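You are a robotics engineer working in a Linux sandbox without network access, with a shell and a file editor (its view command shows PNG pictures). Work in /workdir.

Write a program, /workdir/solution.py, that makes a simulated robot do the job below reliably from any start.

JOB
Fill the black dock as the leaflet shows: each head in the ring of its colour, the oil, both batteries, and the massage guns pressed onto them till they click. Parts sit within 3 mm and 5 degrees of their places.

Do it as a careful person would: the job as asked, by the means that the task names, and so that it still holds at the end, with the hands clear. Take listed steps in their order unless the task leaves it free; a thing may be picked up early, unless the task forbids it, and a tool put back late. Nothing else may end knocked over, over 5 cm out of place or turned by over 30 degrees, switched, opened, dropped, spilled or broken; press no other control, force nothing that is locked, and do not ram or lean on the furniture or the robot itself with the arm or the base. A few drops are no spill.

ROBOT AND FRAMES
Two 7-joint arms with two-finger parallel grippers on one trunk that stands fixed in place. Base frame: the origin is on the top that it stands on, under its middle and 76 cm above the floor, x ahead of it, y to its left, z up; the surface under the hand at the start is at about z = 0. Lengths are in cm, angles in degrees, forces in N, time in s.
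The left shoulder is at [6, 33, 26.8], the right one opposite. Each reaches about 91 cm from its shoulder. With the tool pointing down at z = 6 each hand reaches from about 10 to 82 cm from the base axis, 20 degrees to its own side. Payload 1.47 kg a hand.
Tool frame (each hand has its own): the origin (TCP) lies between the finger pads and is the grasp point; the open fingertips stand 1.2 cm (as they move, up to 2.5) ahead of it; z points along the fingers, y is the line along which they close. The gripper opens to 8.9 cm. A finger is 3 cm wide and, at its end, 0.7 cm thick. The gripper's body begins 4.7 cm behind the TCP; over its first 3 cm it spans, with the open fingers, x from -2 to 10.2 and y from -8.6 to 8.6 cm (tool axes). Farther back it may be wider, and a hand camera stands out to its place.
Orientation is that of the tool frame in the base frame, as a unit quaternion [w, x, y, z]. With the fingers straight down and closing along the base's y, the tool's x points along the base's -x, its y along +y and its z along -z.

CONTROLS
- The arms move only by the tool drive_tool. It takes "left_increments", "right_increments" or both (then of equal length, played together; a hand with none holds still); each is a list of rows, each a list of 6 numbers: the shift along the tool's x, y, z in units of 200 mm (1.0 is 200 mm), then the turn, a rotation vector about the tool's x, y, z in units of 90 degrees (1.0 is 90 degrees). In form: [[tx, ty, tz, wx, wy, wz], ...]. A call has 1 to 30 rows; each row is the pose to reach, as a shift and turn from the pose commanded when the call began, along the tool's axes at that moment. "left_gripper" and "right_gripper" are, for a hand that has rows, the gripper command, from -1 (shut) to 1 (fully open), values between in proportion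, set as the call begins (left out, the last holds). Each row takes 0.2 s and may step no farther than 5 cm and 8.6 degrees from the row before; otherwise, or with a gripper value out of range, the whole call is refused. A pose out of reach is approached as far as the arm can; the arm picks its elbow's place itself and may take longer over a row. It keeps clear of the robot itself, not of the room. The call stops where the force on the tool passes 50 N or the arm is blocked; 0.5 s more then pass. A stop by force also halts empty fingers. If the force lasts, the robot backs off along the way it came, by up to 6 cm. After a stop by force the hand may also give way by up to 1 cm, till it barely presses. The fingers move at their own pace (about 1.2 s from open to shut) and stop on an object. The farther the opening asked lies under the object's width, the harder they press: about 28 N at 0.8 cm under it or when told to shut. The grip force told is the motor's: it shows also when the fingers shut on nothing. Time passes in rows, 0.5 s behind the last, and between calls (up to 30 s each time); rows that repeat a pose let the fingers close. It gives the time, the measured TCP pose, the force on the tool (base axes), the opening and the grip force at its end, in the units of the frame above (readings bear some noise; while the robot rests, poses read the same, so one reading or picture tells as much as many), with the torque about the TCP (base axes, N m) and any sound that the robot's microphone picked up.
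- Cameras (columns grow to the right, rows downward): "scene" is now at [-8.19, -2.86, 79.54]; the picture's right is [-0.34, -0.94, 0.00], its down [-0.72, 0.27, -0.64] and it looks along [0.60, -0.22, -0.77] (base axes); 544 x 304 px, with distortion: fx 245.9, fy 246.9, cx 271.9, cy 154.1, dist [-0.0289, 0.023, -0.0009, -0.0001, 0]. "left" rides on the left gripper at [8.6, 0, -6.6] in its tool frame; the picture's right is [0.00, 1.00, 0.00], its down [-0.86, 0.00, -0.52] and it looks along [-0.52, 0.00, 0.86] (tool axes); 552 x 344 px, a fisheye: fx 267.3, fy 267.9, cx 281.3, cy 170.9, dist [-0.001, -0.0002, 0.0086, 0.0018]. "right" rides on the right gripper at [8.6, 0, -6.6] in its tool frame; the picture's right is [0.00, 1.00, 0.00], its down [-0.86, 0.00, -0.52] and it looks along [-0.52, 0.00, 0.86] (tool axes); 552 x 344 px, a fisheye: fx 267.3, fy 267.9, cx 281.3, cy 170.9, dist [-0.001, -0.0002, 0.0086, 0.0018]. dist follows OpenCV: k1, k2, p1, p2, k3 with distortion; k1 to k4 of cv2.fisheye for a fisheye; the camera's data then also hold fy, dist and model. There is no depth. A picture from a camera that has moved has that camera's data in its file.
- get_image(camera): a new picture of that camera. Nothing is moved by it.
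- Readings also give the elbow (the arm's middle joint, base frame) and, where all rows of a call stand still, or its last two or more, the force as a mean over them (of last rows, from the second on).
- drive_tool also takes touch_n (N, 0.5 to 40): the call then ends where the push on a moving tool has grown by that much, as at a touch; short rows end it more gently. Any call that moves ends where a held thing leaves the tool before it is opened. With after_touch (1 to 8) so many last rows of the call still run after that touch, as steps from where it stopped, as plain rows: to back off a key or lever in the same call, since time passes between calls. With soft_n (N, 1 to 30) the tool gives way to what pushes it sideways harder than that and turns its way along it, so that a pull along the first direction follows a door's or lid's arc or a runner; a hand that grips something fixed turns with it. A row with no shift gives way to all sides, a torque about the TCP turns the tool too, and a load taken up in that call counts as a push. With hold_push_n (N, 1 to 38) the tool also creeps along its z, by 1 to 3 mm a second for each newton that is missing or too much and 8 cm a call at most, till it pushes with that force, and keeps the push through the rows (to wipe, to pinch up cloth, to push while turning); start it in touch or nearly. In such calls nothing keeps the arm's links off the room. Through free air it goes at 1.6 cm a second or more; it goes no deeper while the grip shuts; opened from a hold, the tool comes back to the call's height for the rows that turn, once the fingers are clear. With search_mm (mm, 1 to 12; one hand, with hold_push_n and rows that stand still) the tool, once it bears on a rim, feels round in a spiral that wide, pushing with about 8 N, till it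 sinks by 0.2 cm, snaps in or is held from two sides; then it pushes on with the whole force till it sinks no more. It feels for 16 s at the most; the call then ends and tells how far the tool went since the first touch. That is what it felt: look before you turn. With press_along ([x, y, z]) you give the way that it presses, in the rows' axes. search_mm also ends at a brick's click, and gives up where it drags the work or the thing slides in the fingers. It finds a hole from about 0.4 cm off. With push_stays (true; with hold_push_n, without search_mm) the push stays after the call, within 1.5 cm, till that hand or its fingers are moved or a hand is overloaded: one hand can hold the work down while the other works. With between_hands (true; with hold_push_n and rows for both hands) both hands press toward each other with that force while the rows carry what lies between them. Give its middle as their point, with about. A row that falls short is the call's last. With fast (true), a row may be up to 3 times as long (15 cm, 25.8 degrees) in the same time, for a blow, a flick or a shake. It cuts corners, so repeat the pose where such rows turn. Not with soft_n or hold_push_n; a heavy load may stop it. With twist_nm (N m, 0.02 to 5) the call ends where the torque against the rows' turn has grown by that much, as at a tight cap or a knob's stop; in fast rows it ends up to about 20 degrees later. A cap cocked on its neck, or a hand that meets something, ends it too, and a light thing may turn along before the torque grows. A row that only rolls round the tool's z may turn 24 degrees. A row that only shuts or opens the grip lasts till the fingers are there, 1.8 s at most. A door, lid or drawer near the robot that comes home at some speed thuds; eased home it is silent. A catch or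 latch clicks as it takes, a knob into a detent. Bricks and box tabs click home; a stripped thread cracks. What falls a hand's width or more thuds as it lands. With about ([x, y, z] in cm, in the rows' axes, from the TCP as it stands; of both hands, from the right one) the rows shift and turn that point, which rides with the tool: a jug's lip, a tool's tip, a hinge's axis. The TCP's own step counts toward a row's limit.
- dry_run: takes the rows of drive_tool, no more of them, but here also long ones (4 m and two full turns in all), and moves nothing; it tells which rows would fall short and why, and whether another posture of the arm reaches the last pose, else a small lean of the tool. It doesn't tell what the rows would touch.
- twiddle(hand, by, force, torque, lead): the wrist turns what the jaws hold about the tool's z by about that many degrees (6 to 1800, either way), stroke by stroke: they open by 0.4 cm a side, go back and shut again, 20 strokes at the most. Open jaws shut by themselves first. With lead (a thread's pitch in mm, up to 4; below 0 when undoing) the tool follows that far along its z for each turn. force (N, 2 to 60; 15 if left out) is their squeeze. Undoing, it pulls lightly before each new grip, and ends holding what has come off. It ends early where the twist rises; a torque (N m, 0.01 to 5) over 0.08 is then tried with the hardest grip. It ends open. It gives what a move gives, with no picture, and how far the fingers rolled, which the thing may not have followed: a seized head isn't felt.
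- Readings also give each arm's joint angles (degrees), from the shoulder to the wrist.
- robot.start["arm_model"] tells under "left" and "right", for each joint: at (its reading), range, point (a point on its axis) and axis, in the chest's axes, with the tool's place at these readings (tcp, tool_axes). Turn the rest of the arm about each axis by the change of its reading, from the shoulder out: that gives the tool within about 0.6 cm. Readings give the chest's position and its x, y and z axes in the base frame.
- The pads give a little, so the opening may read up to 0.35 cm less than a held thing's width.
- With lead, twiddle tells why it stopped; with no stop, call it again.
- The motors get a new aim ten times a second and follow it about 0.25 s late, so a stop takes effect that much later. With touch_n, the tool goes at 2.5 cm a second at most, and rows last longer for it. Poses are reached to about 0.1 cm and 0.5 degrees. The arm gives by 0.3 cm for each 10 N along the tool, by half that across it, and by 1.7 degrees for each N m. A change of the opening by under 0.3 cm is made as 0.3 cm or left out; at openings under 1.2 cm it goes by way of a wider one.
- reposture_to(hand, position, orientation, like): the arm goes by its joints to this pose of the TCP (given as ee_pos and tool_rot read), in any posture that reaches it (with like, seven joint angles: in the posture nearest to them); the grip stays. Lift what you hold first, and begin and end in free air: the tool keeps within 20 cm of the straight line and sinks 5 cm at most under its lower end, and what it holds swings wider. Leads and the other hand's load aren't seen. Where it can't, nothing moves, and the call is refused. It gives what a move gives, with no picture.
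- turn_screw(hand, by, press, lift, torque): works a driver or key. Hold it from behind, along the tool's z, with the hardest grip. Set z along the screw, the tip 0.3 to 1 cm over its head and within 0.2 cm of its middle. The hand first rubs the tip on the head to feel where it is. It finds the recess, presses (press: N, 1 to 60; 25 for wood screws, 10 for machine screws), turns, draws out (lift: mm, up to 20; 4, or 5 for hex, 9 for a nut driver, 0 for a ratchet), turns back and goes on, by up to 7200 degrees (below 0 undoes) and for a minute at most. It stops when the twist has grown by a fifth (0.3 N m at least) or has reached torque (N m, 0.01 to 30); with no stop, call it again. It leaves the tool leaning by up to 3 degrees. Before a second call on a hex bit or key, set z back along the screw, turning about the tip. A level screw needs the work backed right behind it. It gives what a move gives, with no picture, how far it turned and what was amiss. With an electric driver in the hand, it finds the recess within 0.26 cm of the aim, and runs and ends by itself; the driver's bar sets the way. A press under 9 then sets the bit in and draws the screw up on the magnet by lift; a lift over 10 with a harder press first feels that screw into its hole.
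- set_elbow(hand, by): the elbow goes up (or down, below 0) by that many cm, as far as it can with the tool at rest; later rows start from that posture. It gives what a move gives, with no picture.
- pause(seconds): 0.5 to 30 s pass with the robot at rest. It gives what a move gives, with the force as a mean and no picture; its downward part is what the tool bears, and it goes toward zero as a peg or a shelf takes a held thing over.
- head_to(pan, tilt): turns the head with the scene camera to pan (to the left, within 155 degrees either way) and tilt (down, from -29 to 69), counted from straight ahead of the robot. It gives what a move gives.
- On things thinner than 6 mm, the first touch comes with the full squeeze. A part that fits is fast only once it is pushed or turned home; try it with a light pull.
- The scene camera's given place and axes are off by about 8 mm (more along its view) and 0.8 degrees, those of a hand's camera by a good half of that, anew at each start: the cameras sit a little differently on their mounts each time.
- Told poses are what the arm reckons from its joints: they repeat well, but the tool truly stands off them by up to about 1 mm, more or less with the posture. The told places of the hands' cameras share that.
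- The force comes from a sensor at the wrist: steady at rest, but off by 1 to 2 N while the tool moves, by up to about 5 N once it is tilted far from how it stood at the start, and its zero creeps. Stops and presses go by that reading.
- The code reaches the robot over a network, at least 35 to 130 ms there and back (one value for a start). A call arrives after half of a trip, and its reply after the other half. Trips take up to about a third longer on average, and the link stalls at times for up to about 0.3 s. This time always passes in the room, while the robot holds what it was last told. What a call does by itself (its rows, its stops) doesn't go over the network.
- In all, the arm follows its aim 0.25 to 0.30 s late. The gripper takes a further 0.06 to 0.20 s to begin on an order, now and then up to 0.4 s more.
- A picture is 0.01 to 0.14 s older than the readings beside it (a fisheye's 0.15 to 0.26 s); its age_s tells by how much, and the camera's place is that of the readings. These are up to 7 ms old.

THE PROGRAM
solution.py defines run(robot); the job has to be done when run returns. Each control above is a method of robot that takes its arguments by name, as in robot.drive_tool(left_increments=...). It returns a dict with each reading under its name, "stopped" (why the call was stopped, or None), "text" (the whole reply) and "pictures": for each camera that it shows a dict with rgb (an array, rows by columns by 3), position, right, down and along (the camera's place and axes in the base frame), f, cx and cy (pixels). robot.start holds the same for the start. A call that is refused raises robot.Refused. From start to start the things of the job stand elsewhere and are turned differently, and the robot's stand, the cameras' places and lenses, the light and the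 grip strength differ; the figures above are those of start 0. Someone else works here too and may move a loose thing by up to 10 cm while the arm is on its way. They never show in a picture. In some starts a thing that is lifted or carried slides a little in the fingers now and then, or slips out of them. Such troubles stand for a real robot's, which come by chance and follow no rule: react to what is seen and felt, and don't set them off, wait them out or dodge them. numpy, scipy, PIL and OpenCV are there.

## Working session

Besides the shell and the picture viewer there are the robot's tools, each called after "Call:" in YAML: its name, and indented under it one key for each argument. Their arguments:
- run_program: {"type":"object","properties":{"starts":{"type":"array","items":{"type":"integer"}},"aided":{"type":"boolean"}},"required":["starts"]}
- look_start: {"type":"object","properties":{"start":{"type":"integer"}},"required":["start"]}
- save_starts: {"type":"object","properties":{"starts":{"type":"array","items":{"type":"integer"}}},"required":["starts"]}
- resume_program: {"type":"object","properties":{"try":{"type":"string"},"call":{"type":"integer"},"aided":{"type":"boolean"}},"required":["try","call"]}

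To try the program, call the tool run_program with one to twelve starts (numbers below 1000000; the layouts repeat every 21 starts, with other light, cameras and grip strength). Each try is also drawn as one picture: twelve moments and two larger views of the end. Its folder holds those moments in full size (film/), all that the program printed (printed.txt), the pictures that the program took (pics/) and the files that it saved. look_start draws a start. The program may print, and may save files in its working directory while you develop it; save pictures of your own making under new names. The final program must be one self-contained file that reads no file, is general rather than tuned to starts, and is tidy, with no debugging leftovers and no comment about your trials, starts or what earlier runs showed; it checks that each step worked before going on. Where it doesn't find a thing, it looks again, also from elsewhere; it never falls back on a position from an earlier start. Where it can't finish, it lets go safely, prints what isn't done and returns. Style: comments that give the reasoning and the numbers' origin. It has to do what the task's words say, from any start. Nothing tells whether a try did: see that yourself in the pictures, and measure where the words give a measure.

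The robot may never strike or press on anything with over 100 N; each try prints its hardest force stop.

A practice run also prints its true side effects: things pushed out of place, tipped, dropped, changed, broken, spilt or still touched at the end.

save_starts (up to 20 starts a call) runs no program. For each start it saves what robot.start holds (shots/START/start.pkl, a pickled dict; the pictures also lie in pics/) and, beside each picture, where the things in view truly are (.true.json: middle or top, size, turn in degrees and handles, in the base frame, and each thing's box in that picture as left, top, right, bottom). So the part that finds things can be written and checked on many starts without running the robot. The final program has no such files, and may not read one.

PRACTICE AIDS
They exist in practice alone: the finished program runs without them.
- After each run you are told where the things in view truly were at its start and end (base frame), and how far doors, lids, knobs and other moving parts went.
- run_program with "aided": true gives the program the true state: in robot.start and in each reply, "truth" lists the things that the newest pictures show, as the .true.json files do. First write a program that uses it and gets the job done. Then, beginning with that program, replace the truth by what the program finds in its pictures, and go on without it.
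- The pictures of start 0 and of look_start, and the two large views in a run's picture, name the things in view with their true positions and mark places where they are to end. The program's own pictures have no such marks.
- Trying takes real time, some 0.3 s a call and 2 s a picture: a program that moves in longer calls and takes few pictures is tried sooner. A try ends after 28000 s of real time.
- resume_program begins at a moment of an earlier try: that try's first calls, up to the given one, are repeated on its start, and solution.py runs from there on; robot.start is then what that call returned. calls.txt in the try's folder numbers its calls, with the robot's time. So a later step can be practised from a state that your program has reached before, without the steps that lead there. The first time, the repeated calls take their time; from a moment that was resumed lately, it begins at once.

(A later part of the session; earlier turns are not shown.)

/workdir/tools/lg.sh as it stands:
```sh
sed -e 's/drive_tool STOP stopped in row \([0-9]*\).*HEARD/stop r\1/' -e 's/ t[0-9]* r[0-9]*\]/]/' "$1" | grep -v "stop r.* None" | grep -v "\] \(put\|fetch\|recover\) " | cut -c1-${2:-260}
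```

```bash
cd /workdir; sh tools/lg.sh runs/016_start14/log.txt 230 | grep -v "^\[c[0-9]*\]  check" | awk 'NR<=400' | tail -n +1 | grep -n "" | sed -n '1,30p;75,150p'
```

```text
1:[c4] calibrate r 
2:[c4] get_bearings r 
3:[c7]  search [1] [ 56 -25   0] not:  hunches []
4:      found dock 0.82 [ 57.63 -21.27   1.42] yaw 86 tilt 0 err[ 0.53 -0.07  0.02] y0 t0/0 
5:[c10]  search [2] [ 32 -12   5] not:  hunches []
6:      found leaflet 0.85 [24.74 -8.92 13.25] yaw 96 tilt 0 err[ 1.74 -0.42 -0.05] y-0 t0/0 
7:[c11]    elbow [-1. 12. 28. 85. -2. 92. 27.] [-1. 12. 28. 85. -2. 92. 27.]
8:[c20]  mount [-0.03  0.2   0.01] [-0.44 -0.    0.15] ['0.86', '0.89', '0.83', '0.85', '0.90', '0.81'] err[ 0.04 -0.07  0.02] y0 t0/0
9:[c21]    elbow [ -6.  15.  27. 102.  -3.  64. -72.] [ -6.  15.  27. 102.  -3.  64. -72.]
10:[c21] survey r 
11:[c22]    elbow [ -6.  15.  27. 102.  -3.  64. -72.] [ -6.  15.  27. 102.  -3.  64. -72.]
12:[c32]  search [6, 7, 8] [ 60 -50   3] not: battery 0.00 gun 0.63 ball 0.29 flat 0.07 fork 0.19 tray 0.17 hunches []
13:      found oil 0.53 [ 58.03 -39.11   5.37] yaw -6 tilt 0 err[ 0.03 -0.01 -0.03] y-0 t0/0 
14:      found battery 0.49 [ 58.   -60.1    4.01] yaw 90 tilt 0 err[ 0.   -0.   -0.09] y0 t0/0 
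15:      found gun 0.76 [ 58.   -49.68   5.95] yaw 180 tilt 0 err[ 0.   -0.08 -0.05] y-0 t0/0 
16:      found bullet 0.72 [ 66.7  -41.72   3.83] yaw -8 tilt 0 err[-0.   -0.02  0.03] y0 t0/0 
17:      found wedge 0.73 [ 66.7  -57.68   3.6 ] yaw 90 tilt 0 err[ 0.    0.02 -0.  ] y0 t0/0 
18:      found cushion 0.65 [ 65.92 -46.98   3.47] yaw -0 tilt 0 err[ 0.02  0.02 -0.03] y-0 t0/0 
19:      found tray 0.81 [ 61.98 -49.64   0.95] yaw 90 tilt 0 err[-0.02  0.06 -0.05] y0 t0/0 
20:[c41]  search [9, 10, 11] [60  4  3] not:  hunches []
21:      found battery 0.74 [55.61 17.11  4.01] yaw 90 tilt 0 err[ 0.01  0.01 -0.09] y0 t0/0 
22:      found gun 0.81 [58.08  1.1   2.61] yaw 79 tilt 85 err[-0.02 -0.    0.01] y18 t85/85 
23:      found ball 0.89 [64.37 -1.26  3.84] yaw -4 tilt 0 err[-0.03 -0.06 -0.06] y0 t0/0 
24:      found flat 0.80 [64.3  14.77  2.97] yaw -4 tilt 0 err[ 0.   -0.03 -0.03] y0 t0/0 
25:      found fork 0.87 [64.35  6.77  3.65] yaw 91 tilt 0 err[ 0.05 -0.03  0.05] y1 t0/0 
26:      found tray 0.83 [59.75  6.59  0.95] yaw 90 tilt 0 err[ 0.15 -0.21 -0.05] y0 t0/0 
27:[c42]    elbow [ 18.  45.  33.  61. -19.  78. -68.] [ 23.  44.  25.  61. -13.  77. -70.]
28:[c42] take r cushion [ 65.9 -47.    6.4] y-135 l0 c1.50 q[ 23.  44.  25.  61. -13.  77. -70.]
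29:[c47]  feel left -0.02 F [ 0.1 -0.1  0. ] off [-0.03 -0.02 -0.02]
30:[c51]  hold 13 cushion ['0.68', '0.42', '0.59'] d [0.03 0.02 0.1 ] rot [ 0.  0. -0.] w3.41 err[-0.02 -0.02 -0.08] y0 t0/1
75:[c182]  feel left 0.43 F [-0.2  0.1  0.5] off [0.08 0.03 0.43]
76:[c186] take r battery [55.6 16.8  5.9] y-90 l15 c2.46 q[  4.  12.  20. 119.  -6.  50. -59.]
77:[c191]  feel left 0.02 F [ 0.2 -0.1  0.5] off [ 0.07 -0.09  0.  ]
78:[c195]  hold 45 battery ['0.94', '0.94', '0.93'] d [ 0.09  0.04 -0.02] rot [-0. -0.  0.] w4.00 err[ 0.05 -0.01  0.01] y0 t0/0
79:[c198]  hold 46 battery ['0.86', '0.86', '0.87'] d [-0.01  0.02  0.02] rot [-0.  0. -0.] w4.00 err[ 0.07 -0.04 -0.04] y0 t1/1
80:[c198] lower r battery [ 50.6 -28.7   6.3] y-94 l15 c0.84 q[ -16.    6.   16.  133.   19.   42. -100.]
81:[c200]  feel left 0.33 F [0.  0.1 0.6] off [-0.02  0.04  0.33]
82:[c204] take r gun [ 58.  -50.1  10.1] y-91 l0 c3.00 q[ -17.    3.   15.  131.   20.   47. -103.]
83:[c209]  feel left -0.03 F [0.  0.3 0.4] off [-0.07  0.02 -0.03]
84:[c213]  hold 49 gun ['0.89', '0.89', '0.91'] d [-0.07  0.03 -0.  ] rot [-0.  0. -0.] w4.97 err[-0.01 -0.1   0.04] y-0 t0/0
85:[c216]  hold 50 gun ['0.90', '0.90', '0.79'] d [ 0.1  -0.02 -0.02] rot [-0.  0.  0.] w4.97 err[-0.    0.01  0.01] y-0 t0/0
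86:[c216] lower r gun [ 51.6 -13.4  15.9] y176 l0 c1.40 q[  5.   7.  19. 114.  -3.  60.  29.]
87:[c218]  feel left 0.47 F [-0.1  0.1 -2.9] off [ 0.03 -0.    0.47]
88:[c222] press r 9
89:[c228]  feel left 0.74 F [-0.1  0.2  0.8] off [0.05 0.03 0.74]
90:[c229]    press F [-1.2 -0.3  5.1] [ 51.78 -13.34  19.97]
91:[c230]    press F [-1.9 -0.1  8.9] [ 51.79 -13.33  19.96]
92:[c231]    press F [-1.6 -0.3 13. ] [ 51.78 -13.35  19.95]
93:[c232]    press F [-2.  -0.3 17.4] [ 51.78 -13.29  19.94]
94:[c233]    press F [-0.8  0.  19.8] [ 51.73 -13.29  19.95]
95:[c234]    press F [-1.3  0.3 25.1] [ 51.84 -13.3   19.91]
96:[c235]    drive_tool STOP None HEARD snap F [-2.8 -0.6 28.2] w 0.0 [ 51.7  -13.32  19.84]
97:[c235]    press F [-2.8 -0.6 28.2] [ 51.7  -13.32  19.84]
98:[c236]    press F [-0.2  0.3  0.3] [ 51.29 -13.6   22.86]
99:[c237] go_home r 
100:Looking again: no way to take the gun
101:[c242] survey r 
102:[c251]  search [53, 54, 55] [58.  1.  3.] not:  hunches []
103:      found gun 0.81 [58.08  1.1   2.6 ] yaw 82 tilt 86 err[-0.02  0.   -0.  ] y21 t86/85 
104:[c252]    elbow [ 10.  38.  38.  75. -20.  73. -66.] [ 17.  36.  28.  75. -13.  72. -69.]
105:[c252] go_home r 
106:[c253]    elbow [ 17.  36.  28.  75. -13.  72. -69.] [ 26.  33.  14.  76.  -4.  71. -74.]
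107:Looking again: no way to take the gun
108:[c257] survey r 
109:[c264]    elbow [  9.  14.  26. 112. -11.  32.   8.] [  9.  14.  26. 112. -11.  32.   8.]
110:[c267]  search [56, 57, 58] [58.  1.  3.] not:  hunches []
111:      found gun 0.81 [58.07  1.12  2.57] yaw 74 tilt 85 err[-0.03  0.02 -0.03] y13 t85/85 
112:[c268]    elbow [ 11.  38.  37.  75. -19.  72. -66.] [ 15.  36.  30.  76. -14.  72. -69.]
113:[c268] go_home r 
114:[c269]    elbow [ 15.  36.  30.  76. -14.  72. -69.] [ 26.  33.  15.  76.  -4.  71. -74.]
115:Looking again: no way to take the gun
116:[c273] survey r 
117:[c280]    elbow [  9.  14.  25. 112. -11.  33.   8.] [  9.  14.  25. 112. -11.  33.   8.]
118:[c283]  search [59, 60, 61] [58.  1.  3.] not:  hunches []
119:      found gun 0.81 [58.06  1.1   2.57] yaw 80 tilt 86 err[-0.04  0.   -0.03] y19 t86/85 
120:[c284]    elbow [ 10.  38.  39.  75. -20.  73. -66.] [ 16.  35.  28.  76. -13.  71. -69.]
121:[c284] go_home r 
122:[c285]    elbow [ 16.  35.  28.  76. -13.  71. -69.] [ 26.  33.  15.  76.  -4.  71. -74.]
123:Looking again: no way to take the gun
124:[c289] survey r 
125:[c296]    elbow [  9.  14.  27. 112. -17.  32.  13.] [  9.  14.  27. 112. -17.  32.  13.]
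126:[c299]  search [62, 63, 64] [58.  1.  3.] not:  hunches []
127:      found gun 0.83 [58.06  1.1   2.56] yaw 73 tilt 85 err[-0.04  0.   -0.04] y12 t85/85 
128:[c300]    elbow [  3.  23.  42.  96. -14.  57. -69.] [ 12.  20.  30.  96.  -8.  57. -73.]
129:[c300] go_home r 
130:[c301]    elbow [ 12.  20.  30.  96.  -8.  57. -73.] [ 12.  20.  30.  96.  -8.  57. -72.]
131:Looking again: no way to take the gun
132:[c307] survey r 
133:[c314]    elbow [ 11.  14.  25. 113. -16.  32.  12.] [ 11.  14.  25. 113. -16.  32.  12.]
134:[c317]  search [65, 66, 67] [58.  1.  3.] not:  hunches []
135:      found gun 0.83 [58.08  1.11  2.54] yaw 75 tilt 85 err[-0.02  0.01 -0.06] y14 t85/85 
136:[c318]    elbow [  2.  23.  42.  96. -15.  58. -68.] [ 13.  20.  29.  96.  -8.  57. -72.]
137:[c318] go_home r 
138:[c319]    elbow [ 13.  20.  29.  96.  -8.  57. -72.] [ 13.  20.  29.  96.  -8.  57. -72.]
139:Looking again: no way to take the gun
140:[c325] survey r 
141:[c334]  search [68, 69, 70] [58.  1.  3.] not:  hunches []
142:      found gun 0.83 [58.06  1.11  2.55] yaw 72 tilt 85 err[-0.04  0.01 -0.05] y11 t85/85 
143:[c335]    elbow [  2.  23.  42.  96. -14.  57. -68.] [ 11.  20.  31.  96.  -8.  56. -72.]
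144:[c335] go_home r 
145:[c336]    elbow [ 11.  20.  31.  96.  -8.  56. -72.] [ 11.  20.  31.  96.  -8.  56. -72.]
146:Looking again: no way to take the gun
147:[c342] survey r 
148:[c349]    elbow [ 10.  14.  26. 113. -16.  32.  12.] [ 10.  14.  26. 113. -16.  32.  12.]
149:[c352]  search [71, 72, 73] [58.  1.  3.] not:  hunches []
150:      found gun 0.81 [58.07  1.12  2.55] yaw 73 tilt 85 err[-0.03  0.02 -0.05] y12 t85/85 
```

```bash
cd /workdir; sh tools/lg.sh runs/016_start16/log.txt 230 | head -90
```

```text
[c4] calibrate r 
[c4] get_bearings r 
[c7]  search [1] [ 56 -25   0] not:  hunches []
      found dock 0.91 [ 62.13 -20.3    1.42] yaw 95 tilt 0 err[ 0.03 -0.1   0.02] y0 t0/0 
[c10]  search [2] [ 32 -12   5] not:  hunches []
      found leaflet 0.89 [27.61 -8.06 13.25] yaw 89 tilt 0 err[ 1.51 -0.76 -0.05] y1 t0/0 
[c11]    elbow [-1. 12. 28. 85. -2. 92. 27.] [-1. 12. 28. 85. -2. 92. 27.]
[c20]  mount [0.07 0.02 0.44] [-0.2  -0.45  0.6 ] ['0.85', '0.90', '0.82', '0.83', '0.90', '0.81'] err[-0.12  0.04  0.02] y-0 t0/0
[c21]    elbow [-11.  27.  36.  89. -12.  68. -67.] [ -2.  24.  24.  89.  -6.  68. -71.]
[c21] survey r 
[c31]  check [6, 7, 8] 
[c31]  search [6, 7, 8] [ 60 -50   3] not: battery 0.00 gun 0.17 ball 0.37 flat 0.00 fork 0.07 tray 0.23 hunches []
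      found oil 0.65 [ 56.66 -42.19   5.37] yaw 3 tilt 0 err[-0.04  0.11 -0.03] y-0 t0/0 
      found battery 0.56 [ 57.69 -63.14   4.01] yaw 93 tilt 0 err[-0.21  0.06 -0.09] y-0 t0/0 
      found gun 0.81 [ 57.19 -52.75   5.95] yaw -177 tilt 0 err[-0.11 -0.05 -0.05] y-0 t0/0 
      found bullet 0.74 [ 65.47 -44.37   3.83] yaw -3 tilt 0 err[-0.03  0.03  0.03] y-0 t0/0 
      found wedge 0.68 [ 66.25 -60.31   3.6 ] yaw 93 tilt 0 err[-0.15 -0.01 -0.  ] y-0 t0/0 
      found cushion 0.83 [ 64.74 -49.59   3.47] yaw -3 tilt 0 err[-0.06  0.01 -0.03] y-0 t0/0 
      found tray 0.80 [ 61.1  -52.64   0.95] yaw 93 tilt 0 err[-0.2  -0.04 -0.05] y-0 t0/0 
[c40]  check [9, 10, 11] 
[c40]  search [9, 10, 11] [60  4  3] not:  hunches []
      found battery 0.70 [57.5  20.66  4.01] yaw 87 tilt 0 err[ 0.1   0.06 -0.09] y-0 t0/0 
      found gun 0.81 [56.95  6.44  3.03] yaw -26 tilt 92 err[-0.05  0.04  0.03] y-6 t92/92 
      found ball 0.89 [65.15  1.82  3.84] yaw -1 tilt 0 err[-0.15  0.02 -0.06] y0 t0/0 
      found flat 0.71 [66.08 17.81  2.97] yaw 1 tilt 0 err[ 0.08  0.01 -0.03] y-0 t0/0 
      found fork 0.82 [65.6   9.8   3.65] yaw 87 tilt 0 err[ 0.   -0.1   0.05] y-0 t0/0 
      found tray 0.81 [60.84 10.01  0.95] yaw 87 tilt 0 err[-0.06  0.01 -0.05] y-0 t0/0 
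[c41]    elbow [ 21.  44.  28.  62. -16.  77. -69.] [ 29.  42.  14.  62.  -6.  76. -74.]
[c41] take r cushion [ 64.7 -49.6   6.4] y-138 l0 c1.26 q[ 29.  42.  14.  62.  -6.  76. -74.]
[c44]  check [12] oil 0.84/1 d0.02 a0.1  | battery 0.92/1 d0.16 a0.4  | gun 0.88/1 d0.00 a0.7  | bullet 0.87/1 d0.03 a0.5  | wedge 0.87/1 d0.09 a2.3  | cushion 0.93/1 d0.04 a0.3 err[-0.02 -0.   -0.03] y0 t0/0 | tray 0.83/1 d0.25 a
[c46]  feel left 0.02 F [ 0.1 -0.2  0. ] off [0.01 0.04 0.02]
[c50]  hold 13 cushion ['0.74', '0.65', '0.74'] d [-0.12  0.05  0.15] rot [ 0. -0.  0.] w3.47 err[-0.07 -0.08 -0.12] y-0 t0/0
[c53]  hold 14 cushion ['0.78', '0.78', '0.77'] d [-0.   -0.01  0.  ] rot [ 0. -0. -0.] w3.47 err[-0.07 -0.04 -0.17] y-0 t0/0
[c53]  check [14] dock 0.85/1 d0.07 a0.0 err[-0.08 -0.01  0.02] y-0 t0/0 | ball 0.93/1 d0.19 a0.5 
[c53] lower r cushion [ 62.9 -12.5   7. ] y-145 l0 c0.87 q[ 22.  32.  -3.  92.   2.  55. -16.]
[c55]  feel left 0.17 F [0.  0.  0.5] off [-0.01 -0.    0.17]
[c59]  check [15] dock 0.85/1 d0.01 a0.0 err[-0.08 -0.    0.02] y-0 t0/0 | ball 0.88/1 d0.01 a0.1  | cushion 0.88/1 d0.16 a0.2 err[ 0.02 -0.02  0.06] y-0 t0/0
[c59] take r wedge [ 66.3 -60.3   7.4] y-175 l0 c3.00 q[ 22.  31.  -3.  89.   2.  60. -16.]
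[c62]  check [16] battery 0.77/1 d0.10 a0.6  | gun 0.83/1 d0.08 a0.5  | bullet 0.85/1 d0.06 a0.4  | wedge 0.77/1 d0.03 a2.0 err[-0.04 -0.03  0.  ] y0 t0/0 | tray 0.77/1 d0.33 a0.0 
[c64]  feel left -0.04 F [ 0.3 -0.2  0.2] off [ 0.01 -0.02 -0.04]
[c68]  hold 17 wedge ['0.82', '0.82', '0.47'] d [-0.02  0.01 -0.03] rot [ 0. -0.  0.] w4.16 err[-0.03 -0.06  0.05] y0 t0/0
[c71]  hold 18 wedge ['0.77', '0.77', '0.58'] d [ 0.01 -0.   -0.03] rot [-0. -0.  0.] w4.16 err[-0.08 -0.06  0.1 ] y-1 t0/1
[c71]  check [18] dock 0.82/1 d0.02 a0.0 err[-0.07  0.01  0.02] y-0 t0/0 | cushion 0.85/1 d0.13 a0.3 
[c71] lower r wedge [ 63.4 -20.1   7.7] y-175 l0 c0.87 q[19. 29. -8. 96.  5. 55.  5.]
[c73]  feel left 0.39 F [ 0.2 -0.2  0.7] off [0.09 0.01 0.39]
[c77]  check [19] dock 0.87/1 d0.01 a0.0 err[-0.07 -0.    0.02] y-0 t0/0 | cushion 0.87/1 d0.09 a0.3  | wedge 0.85/1 d0.07 a0.2 err[-0.15 -0.06  0.06] y-0 t0/0
[c77] take r fork [65.3  9.8  7.2] y177 l15 c1.51 q[ 21.  27. -10.  94.   5.  59.   5.]
[c80]  check [20] gun 0.89/1 d0.21 a3.2  | ball 1.00/1 d0.22 a0.4  | flat 0.89/1 d0.10 a1.0  | fork 0.84/1 d0.06 a0.6 err[-0.05 -0.12  0.05] y-1 t0/0 | tray 0.89/1 d0.10 a0.0 
[c82]  feel left -0.02 F [ 0.2 -0.1 -0.2] off [-0.04  0.03 -0.03]
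[c86]  hold 21 fork ['0.86', '0.86', '0.86'] d [0.   0.04 0.05] rot [ 0.  0. -0.] w4.32 err[-0.11 -0.11 -0.02] y-1 t0/1
[c89]  hold 22 fork ['0.81', '0.07', '0.87'] d [-0.04 -0.01  0.07] rot [ 0.  0. -0.] w4.32 err[-0.2  -0.14 -0.14] y-1 t0/0
[c89]  check [22] dock 0.93/1 d0.03 a0.0 err[-0.05  0.02  0.02] y-0 t0/0 | oil 0.89/1 d0.28 a0.2  | bullet 0.91/1 d0.31 a0.3  | cushion 0.89/1 d0.08 a0.1  | wedge 0.72/1 d0.22 a0.3 
[c89] lower r fork [ 63.7 -27.5   7.7] y-175 l15 c0.87 q[ 17.  20. -12. 116.   6.  30.  -3.]
[c91]  feel left 0.17 F [ 0.1 -0.1  0.8] off [ 0.05 -0.03  0.18]
[c95]  check [23] dock 0.90/1 d0.01 a0.0 err[-0.05  0.03  0.02] y-0 t0/0 | oil 0.90/1 d0.02 a0.8  | bullet 0.91/1 d0.01 a0.3  | cushion 0.75/1 d0.06 a0.7  | wedge 0.87/1 d0.20 a0.5  | fork 0.98/1 d0.06 a0.7 err[-0.14 -0.09  0.02] 
[c95] take r bullet [ 65.3 -44.4   5.6] y-168 l0 c1.27 q[ 17.  14. -12. 119.   4.  32.  -2.]
[c98]  check [24] bullet 0.84/1 d0.19 a1.1 err[-0.07  0.02  0.03] y-0 t0/0 | tray 0.65/1 d0.32 a0.1  | fork 0.92/1 d0.20 a0.1 
[c100]  feel left 0.03 F [ 0.2 -0.7  0.5] off [-0.06 -0.05  0.03]
[c104]  hold 25 bullet ['0.78', '0.81', '0.81'] d [ 0.12  0.05 -0.05] rot [ 0. -0. -0.] w2.36 err[-0.03 -0.02  0.17] y-0 t0/0
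[c107]  hold 26 bullet ['0.82', '0.83', '0.94'] d [ 0.56 -0.   -0.55] rot [  0.2 -10.6   0.9] w2.36 err[0.52 0.11 0.68] y-0 t11/0
[c107]  check [26] dock 0.84/1 d0.08 a0.0 err[-0.13  0.03  0.02] y-0 t0/0 | ball 0.98/1 d0.20 a0.6  | fork 0.95/1 d0.04 a0.1 
[c110]  hold 27 bullet ['0.90', '0.90', '0.88'] d [ 0.02  0.02 -0.03] rot [-0.  0. -0.] w2.36 err[0.44 0.1  0.81] y-0 t0/10
[c110]  check [27] 
[c110] lower r bullet [ 45.1 -20.2   4.4] y-164 l11 c1.71 SPOT q[ 26.  -2.  -8. 149.  -2.  22.   3.]
[c112]  feel left 1.09 F [ 0.2 -0.2  0.7] off [0.03 0.02 1.09]
[c116]  check [28] LOST bullet 0.00/1 d0.31 a0.3 err[5.66 2.18 2.23] y0 t0/90
[c116] survey r 
[c125]  check [29, 30, 31] dock 0.78/3 d0.09 a0.0 err[-0.15 -0.06  0.02] y-0 t0/0 | wedge 0.90/3 d0.11 a0.3 err[-0.23 -0.15  0.07] y-1 t0/0
[c125]  search [29, 30, 31] [ 46. -20.   3.] not:  hunches []
      found bullet 0.83 [ 40.36 -21.94   1.2 ] yaw -49 tilt 90 err[-0.24  0.06  0.  ] y-0 t90/90 
[c125] take r bullet [ 39.9 -22.1   3. ] y-158 l1 c0.46 q[ 44.  -8. -19. 125.   1.  62. -74.]
[c128]  check [32] bullet 0.86/1 d0.19 a0.6 err[-0.19 -0.09 -0.11] y0 t90/90
[c130]  feel left -0.02 F [0.4 0.  0.6] off [ 0.03 -0.04 -0.02]
[c134]  hold 33 bullet ['0.78', '0.79', '0.86'] d [ 0.08  0.08 -0.18] rot [-0. -0.  0.] w2.32 err[-0.1  -0.11  0.07] y-0 t90/90
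[c137]  hold 34 bullet ['0.80', '0.79', '0.88'] d [ 0.01 -0.01  0.05] rot [-0. -0.  0.] w2.32 err[ 0.03 -0.09  0.02] y-0 t83/82
[c137]  check [34] 
[c137] lower r bullet [ 45.7 -24.1   3. ] y-150 l8 c0.30 SPOT q[ 29.   9. -15. 135.   0.  44. -17.]
[c139]  feel left 0.32 F [ 0.1 -0.3  0.6] off [-0.03  0.02  0.32]
[c143]  check [35] bullet 0.86/1 d0.41 a6.0 err[-0.17 -0.09 -0.11] y0 t88/90
[c143] take r bullet [ 45.3 -24.3   2.9] y-151 l2 c0.32 q[ 32.   7. -18. 131.  -0.  51. -16.]
[c146]  check [36] bullet 0.86/1 d0.06 a1.2 err[-0.12 -0.07 -0.08] y0 t89/90
[c148]  feel left -0.08 F [ 0.1 -0.1  0.2] off [-0.06  0.01 -0.07]
[c152]  hold 37 bullet ['0.84', '0.83', '0.90'] d [ 0.06  0.08 -0.2 ] rot [-0. -0.  0.] w2.32 err[-0.1  -0.14  0.06] y-0 t89/89
[c155]  hold 38 bullet ['0.84', '0.84', '0.91'] d [ 0.02 -0.01  0.02] rot [ 0. -0.  0.] w2.32 err[-0.09 -0.08  0.03] y-0 t82/83
[c155]  check [38] 
[c155] lower r bullet [ 45.7 -24.1   2.9] y-150 l8 c0.25 SPOT q[ 31.   9. -17. 134.   1.  45. -17.]
[c157]  feel left 0.32 F [ 0.2 -0.5  0.5] off [-0.    0.    0.32]
[c161]  check [39] bullet 0.90/1 d0.35 a6.5 err[-0.1  -0.09 -0.1 ] y0 t88/90
[c161] take r bullet [ 45.3 -24.3   2.9] y-150 l2 c0.36 q[ 30.   7. -16. 131.  -0.  51. -16.]
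[c164]  check [40] bullet 0.90/1 d0.02 a0.5 err[-0.1  -0.08 -0.11] y-0 t89/90
```

```bash
cd /workdir; sh tools/lg.sh runs/016_start16/log.txt 200 | grep -v "check\|hold\|feel" | sed -n '50,140p' | cut -c1-180; echo; sh tools/lg.sh runs/016_start2/log.txt 200 | grep -v "check\|hold\|feel\|found\|elbow" | awk '!s[substr($0,8,40)]++' | tail -60 | cut -c1-170
```

```text
[c233] take r bullet [ 45.1 -23.7   3. ] y-155 l2 c0.50 q[ 25.   6. -11. 131.  -1.  50. -15.]
[c236] take r bullet [ 45.  -23.6   2.9] y-151 l1 c0.42 q[ 25.   0. -11. 139.  -0.  42. -12.]
[c248] lower r bullet [ 45.7 -24.1   3. ] y-150 l8 c0.31 SPOT q[ 24.   9. -10. 134.  -1.  45. -16.]
[c254] take r bullet [ 45.3 -24.4   3.4] y29 l28 c0.43 q[ 24.   6. -10. 132.  -1.  50. -15.]
[c265]    elbow [ 45.  -1. -25. 153.  87.   5.  85.] [ 45.  -1. -25. 153.  87.   5.  85.]
[c269] lower r bullet [ 45.  -22.1   3.8] y120 l60 c1.22 SPOT q[-78. -34. 120. 138. -41.  47. 136.]
[c276]    elbow [-74. -34. 124. 134. -35.  55. 136.] [-100.  -23.  151.  132.  -49.   65.  147.]
[c276] take r bullet [ 46.  -23.9   5.2] y118 l0 c2.70 q[-100.  -23.  151.  132.  -49.   65.  147.]
[c286]    elbow [-106.   -4.  119.  140.    5.   38.   71.] [-106.   -4.  119.  140.    5.   38.   71.]
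[c289] lower r bullet [ 68.5 -12.1   5.8] y139 l0 c0.52 q[-138.  -52.  141.   72.   33.   67.   43.]
[c296]    elbow [-137.  -50.  140.   69.   31.   72.   44.] [-152.  -45.  164.   70.   12.   67.   53.]
[c296] take r flat [65.6 17.   6.3] y61 l30 c1.11 q[-152.  -45.  164.   70.   12.   67.   53.]
[c306]    elbow [-124.  -58.  149.   65.   56.   43.  126.] [-138.  -54.  174.   68.   30.   34.  136.]
[c306] go_home r 
[c307]    elbow [-138.  -54.  174.   68.   30.   34.  136.] [-138.  -54.  174.   68.   30.   34.  136.]
Looking again: it found no way there; nothing moved
[c311]    elbow [-138.  -58.  150.   22.   41.   77.  149.] [-138.  -58.  150.   22.   41.   77.  149.]
[c311] go_home r 
[c312]    elbow [-138.  -58.  150.   22.   41.   77.  149.] [-138.  -58.  150.   22.   41.   77.  149.]
Looking again: it found no way there; nothing moved
[c316]    elbow [-138.  -57.  152.   23.   39.   77.  149.] [-138.  -57.  152.   23.   39.   77.  149.]
[c316] go_home r 
[c317]    elbow [-138.  -57.  152.   23.   39.   77.  149.] [-138.  -57.  152.   23.   39.   77.  149.]
Looking again: it found no way there; nothing moved
[c321]    elbow [-138.  -56.  152.   22.   39.   77.  149.] [-138.  -56.  152.   22.   39.   77.  149.]
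[c321] go_home r 
[c322]    elbow [-138.  -56.  152.   22.   39.   77.  149.] [-138.  -56.  152.   22.   39.   77.  149.]
Looking again: it found no way there; nothing moved
[c326]    elbow [-138.  -56.  152.   22.   39.   77.  149.] [-138.  -56.  152.   22.   39.   77.  149.]
[c326] go_home r 
[c327]    elbow [-138.  -56.  152.   22.   39.   77.  149.] [-138.  -56.  152.   22.   39.   77.  149.]
Looking again: it found no way there; nothing moved
[c331]    elbow [-138.  -56.  152.   22.   39.   77.  149.] [-138.  -56.  152.   22.   39.   77.  149.]
[c331] go_home r 
[c332]    elbow [-138.  -56.  152.   22.   39.   77.  149.] [-138.  -56.  152.   22.   39.   77.  149.]
Looking again: it found no way there; nothing moved
[c336]    elbow [-138.  -56.  152.   22.   39.   77.  149.] [-138.  -56.  152.   22.   39.   77.  149.]
[c336] go_home r 
[c337]    elbow [-138.  -56.  152.   22.   39.   77.  149.] [-138.  -56.  152.   22.   39.   77.  149.]
Looking again: it found no way there; nothing moved
[c341]    elbow [-138.  -56.  152.   22.   39.   77.  149.] [-138.  -56.  152.   22.   39.   77.  149.]
[c341] go_home r 
[c342]    elbow [-138.  -56.  152.   22.   39.   77.  149.] [-138.  -56.  152.   22.   39.   77.  149.]
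Looking again: it found no way there; nothing moved
[c346]    elbow [-138.  -56.  152.   22.   39.   77.  149.] [-138.  -56.  152.   22.   39.   77.  149.]
[c346] go_home r 
[c347]    elbow [-138.  -56.  152.   22.   39.   77.  149.] [-138.  -56.  152.   22.   39.   77.  149.]
Looking again: it found no way there; nothing moved
[c351]    elbow [-138.  -56.  152.   22.   39.   77.  149.] [-138.  -56.  152.   22.   39.   77.  149.]
[c351] go_home r 
[c352]    elbow [-138.  -56.  152.   22.   39.   77.  149.] [-138.  -56.  152.   22.   39.   77.  149.]
Looking again: it found no way there; nothing moved
[c356]    elbow [-138.  -56.  152.   22.   39.   77.  149.] [-138.  -56.  152.   22.   39.   77.  149.]
[c356] go_home r 
[c357]    elbow [-138.  -56.  152.   22.   39.   77.  149.] [-138.  -56.  152.   22.   39.   77.  149.]
Looking again: it found no way there; nothing moved
[c361]    elbow [-138.  -56.  152.   22.   39.   77.  149.] [-138.  -56.  152.   22.   39.   77.  149.]
[c361] go_home r 
[c362]    elbow [-138.  -56.  152.   22.   39.   77.  149.] [-138.  -56.  152.   22.   39.   77.  149.]
Looking again: it found no way there; nothing moved
[c366]    elbow [-138.  -56.  152.   22.   39.   77.  149.] [-138.  -56.  152.   22.   39.   77.  149.]
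[c366] go_home r 
[c367]    elbow [-138.  -56.  152.   22.   39.   77.  149.] [-138.  -56.  152.   22.   39.   77.  149.]
Looking again: it found no way there; nothing moved
[c371]    elbow [-138.  -56.  152.   22.   39.   77.  149.] [-138.  -56.  152.   22.   39.   77.  149.]
[c371] go_home r 
[c372]    elbow [-138.  -56.  152.   22.   39.   77.  149.] [-138.  -56.  152.   22.   39.   77.  149.]
Looking again: it found no way there; nothing moved
[c376]    elbow [-138.  -56.  152.   22.   39.   77.  149.] [-138.  -56.  152.   22.   39.   77.  149.]
[c376] go_home r 
[c377]    elbow [-138.  -56.  152.   22.   39.   77.  149.] [-138.  -56.  152.   22.   39.   77.  149.]
Looking again: it found no way there; nothing moved
[c381]    elbow [-138.  -56.  152.   22.   39.   77.  149.] [-138.  -56.  152.   22.   39.   77.  149.]
[c381] go_home r 
[c382]    elbow [-138.  -56.  152.   22.   39.   77.  149.] [-138.  -56.  152.   22.   39.   77.  149.]
Looking again: it found no way there; nothing moved
[c386]    elbow [-138.  -56.  152.   22.   39.   77.  149.] [-138.  -56.  152.   22.   39.   77.  149.]
[c386] go_home r 
[c387]    elbow [-138.  -56.  152.   22.   39.   77.  149.] [-138.  -56.  152.   22.   39.   77.  149.]
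Looking again: it found no way there; nothing moved
[c391]    elbow [-138.  -56.  152.   22.   39.   77.  149.] [-138.  -56.  152.   22.   39.   77.  149.]
[c391] go_home r 
[c392]    elbow [-138.  -56.  152.   22.   39.   77.  149.] [-138.  -56.  152.   22.   39.   77.  149.]
Looking again: it found no way there; nothing moved
[c396]    elbow [-138.  -56.  152.   22.   39.   77.  149.] [-138.  -56.  152.   22.   39.   77.  149.]
[c396] go_home r 
[c397]    elbow [-138.  -56.  152.   22.   39.   77.  149.] [-138.  -56.  152.   22.   39.   77.  149.]
Looking again: it found no way there; nothing moved
[c401]    elbow [-138.  -56.  152.   22.   39.   77.  149.] [-138.  -56.  152.   22.   39.   77.  149.]
[c401] go_home r 
[c402]    elbow [-138.  -56.  152.   22.   39.   77.  149.] [-138.  -56.  152.   22.   39.   77.  149.]

[c42] take r cushion [ 64.8 -51.5   6.4] y-32 l0 c1.01 q[ 30.  42.  13.  62.  -4.  76. -75.]
[c54] lower r cushion [ 61.  -12.8   6.9] y-34 l0 c0.87 q[  12.   29.   10.   98.   -7.   53. -121.]
[c60] take r wedge [ 65.1 -60.2   7.4] y-14 l0 c2.31 q[  11.   27.   11.   96.   -6.   57. -121.]
[c76] lower r wedge [ 60.3 -20.4   8. ] y176 l0 c0.87 q[  3.  24.  11. 104.  -6.  52.  22.]
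[c82] take r fork [64.2  8.2  7.2] y-177 l15 c1.52 q[  2.  22.  13. 102.  -6.  57.  22.]
[c94]  search [21, 22, 23] [60. 13.  3.] not: tray 0.52 hunches []
[c105]  search [24, 25, 26] [ 60 -50   3] not: tray 0.22 hunches []
[c114]  search [27, 28, 29] [60  4  3] not:  hunches []
[c114] take r fork [64.2  8.2  7.2] y-177 l15 c1.64 q[ 33.  22.  12.  94. -17.  47. -26.]
[c126] lower r fork [ 59.6 -27.8   7.7] y176 l15 c0.87 q[ 14.  13.  -8. 125.  -2.  27.  12.]
[c132] take r bullet [ 67.7 -44.6   5.6] y-179 l0 c1.26 q[ 15.   8.  -8. 128.  -4.  30.  14.]
[c147] lower r bullet [ 45.1 -39.8   4.3] y165 l11 c1.61 SPOT q[ 11.  -5. -21. 153.  -8.  20.  12.]
Looking again: the bullet did not go down
[c154] lower r bullet [ 45.2 -39.8   4.4] y165 l11 c1.71 SPOT q[ 11.  -4. -22. 153.  -7.  20.  11.]
[c161] lower r bullet [ 45.1 -39.7   4.4] y165 l11 c1.73 SPOT q[ 11.  -4. -21. 153.  -6.  20.  10.]
[c168] lower r bullet [ 45.2 -39.7   4.4] y165 l11 c1.74 SPOT q[ 11.  -4. -21. 153.  -7.  20.  11.]
[c189] lower r bullet [ 45.2 -39.8   4.5] y165 l11 c1.75 SPOT q[ 10.  -4. -21. 153.  -6.  20.  10.]
[c245] lower r bullet [ 45.2 -39.7   4.5] y165 l11 c1.74 SPOT q[  9.  -4. -19. 153.  -6.  20.  10.]
[c293] survey r 
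[c302]  search [59, 60, 61] [ 46. -40.   3.] not:  hunches []
[c303] take r bullet [ 41.2 -38.9   3. ] y168 l1 c0.47 q[ 24. -26. -25. 142. -11.  52. -66.]
[c315] lower r bullet [ 45.7 -40.1   3.1] y-150 l8 c0.43 SPOT q[  6.   7. -14. 136.  -5.  43. -34.]
[c321] take r bullet [ 45.5 -40.3   2.8] y-150 l2 c0.26 q[  6.   5. -13. 133.  -5.  49. -34.]
[c333] lower r bullet [ 45.8 -40.1   3. ] y-150 l8 c0.29 SPOT q[  6.   7. -14. 136.  -5.  43. -35.]
[c339] take r bullet [ 45.4 -40.3   2.8] y-150 l2 c0.29 q[  6.   5. -13. 133.  -5.  48. -34.]
[c351] lower r bullet [ 45.7 -40.1   2.9] y-150 l8 c0.23 SPOT q[  6.   7. -13. 136.  -5.  43. -34.]
[c357] take r flat [63.1 15.7  6.1] y-155 l15 c2.11 q[  6.   5. -13. 133.  -5.  48. -34.]
[c369] lower r flat [ 65.3 -21.3   6.8] y-154 l15 c0.87 q[  6.  25.   5. 110.   4.  31. -19.]
[c375] take r ball [64.7  0.2  6.4] y-174 l0 c0.88 q[  7.  19.   3. 113.   6.  33. -20.]
[c387] lower r ball [ 65.7 -28.3   6.8] y-169 l0 c0.87 q[ 6. 32. -2. 94.  1. 55. -7.]
[c393] take r oil [ 59.5 -40.6   7.9] y-150 l0 c1.01 q[ 6. 30. -2. 91.  1. 59. -6.]
[c405] lower r oil [ 53.2 -19.7   8.4] y-154 l0 c0.95 q[ 11.  12.   5. 121.  -2.  47.  -9.]
[c411] take r battery [ 56.1 -61.3   6. ] y81 l0 c1.87 q[ 10.   9.   6. 119.  -1.  52.  -9.]
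[c424] lower r battery [ 53.7 -12.2   6.8] y86 l0 c0.94 q[ 24.  18.  -0. 116.   0.  46. 118.]
[c430] take r battery [55.4 18.1  5.9] y92 l15 c2.35 q[ 24.  15.  -0. 113.   0.  52. 118.]
[c442] lower r battery [ 52.5 -27.5   6.3] y86 l13 c0.80 q[  8.  10.  -6. 128.  21.  42.  81.]
[c448] take r gun [ 57.8 -51.4  10.1] y81 l0 c3.00 q[  7.   6.  -7. 128.  18.  47.  82.]
[c462] lower r gun [ 53.6 -12.3  15.9] y-5 l0 c1.40 q[   8.   11.   17.  109.   -4.   60. -149.]
[c468] press r 9
[c476]    press F [-0.3 -0.9  4. ] [ 53.67 -12.26  19.9 ]
[c477]    press F [-1.5 -1.   8.3] [ 53.78 -12.19  19.91]
[c478]    press F [-1.2 -1.  12.3] [ 53.73 -12.22  19.91]
[c479]    press F [-1.7 -1.  16.2] [ 53.76 -12.21  19.9 ]
[c480]    press F [-2.  -1.1 20.2] [ 53.79 -12.21  19.89]
[c481]    press F [-1.2 -0.8 23.6] [ 53.75 -12.21  19.88]
[c482]    press F [-1.  -0.4 27.1] [ 53.73 -12.22  19.87]
[c483]    drive_tool STOP None HEARD snap F [-3.2 -1.3 29.4] w 0.0 [ 53.64 -12.23  19.76]
[c483]    press F [-3.2 -1.3 29.4] [ 53.64 -12.23  19.76]
[c484]    press F [-0.1 -0.7 -0.5] [ 53.21 -12.48  22.5 ]
[c485] take r gun [54.9  2.1  4.8] y5 l3 c0.64 q[ 23.   9.   0. 107.   0.  64. 118.]
[c500] lower r gun [37.5 22.1  4.5] y-90 l0 c2.07 SPOT q[ 51.  41.  12.  83.  -9.  57. -25.]
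[c506] take r gun [37.5 22.   3.9] y-90 l41 c1.05 q[ 51.  39.  13.  81.  -9.  60. -24.]
Looking again: stopped in row 1 (right hand): the held thing left the tool; the commanded pose is now the measured one
[c529]  search [105, 106, 107] [38. 20.  3.] not:  hunches []
[c529] take r gun [37.5 23.4  3.7] y86 l25 c0.84 q[ 49.  18.  16.  97.  -2.  56. -76.]
Looking again: stopped in row 17 (right hand): the held thing left the tool; the commanded pose is now the measured one
Looking again: the right arm fell short of a pose
[c755] go_home r 
Not done: bullet, gun
[c757] end
```

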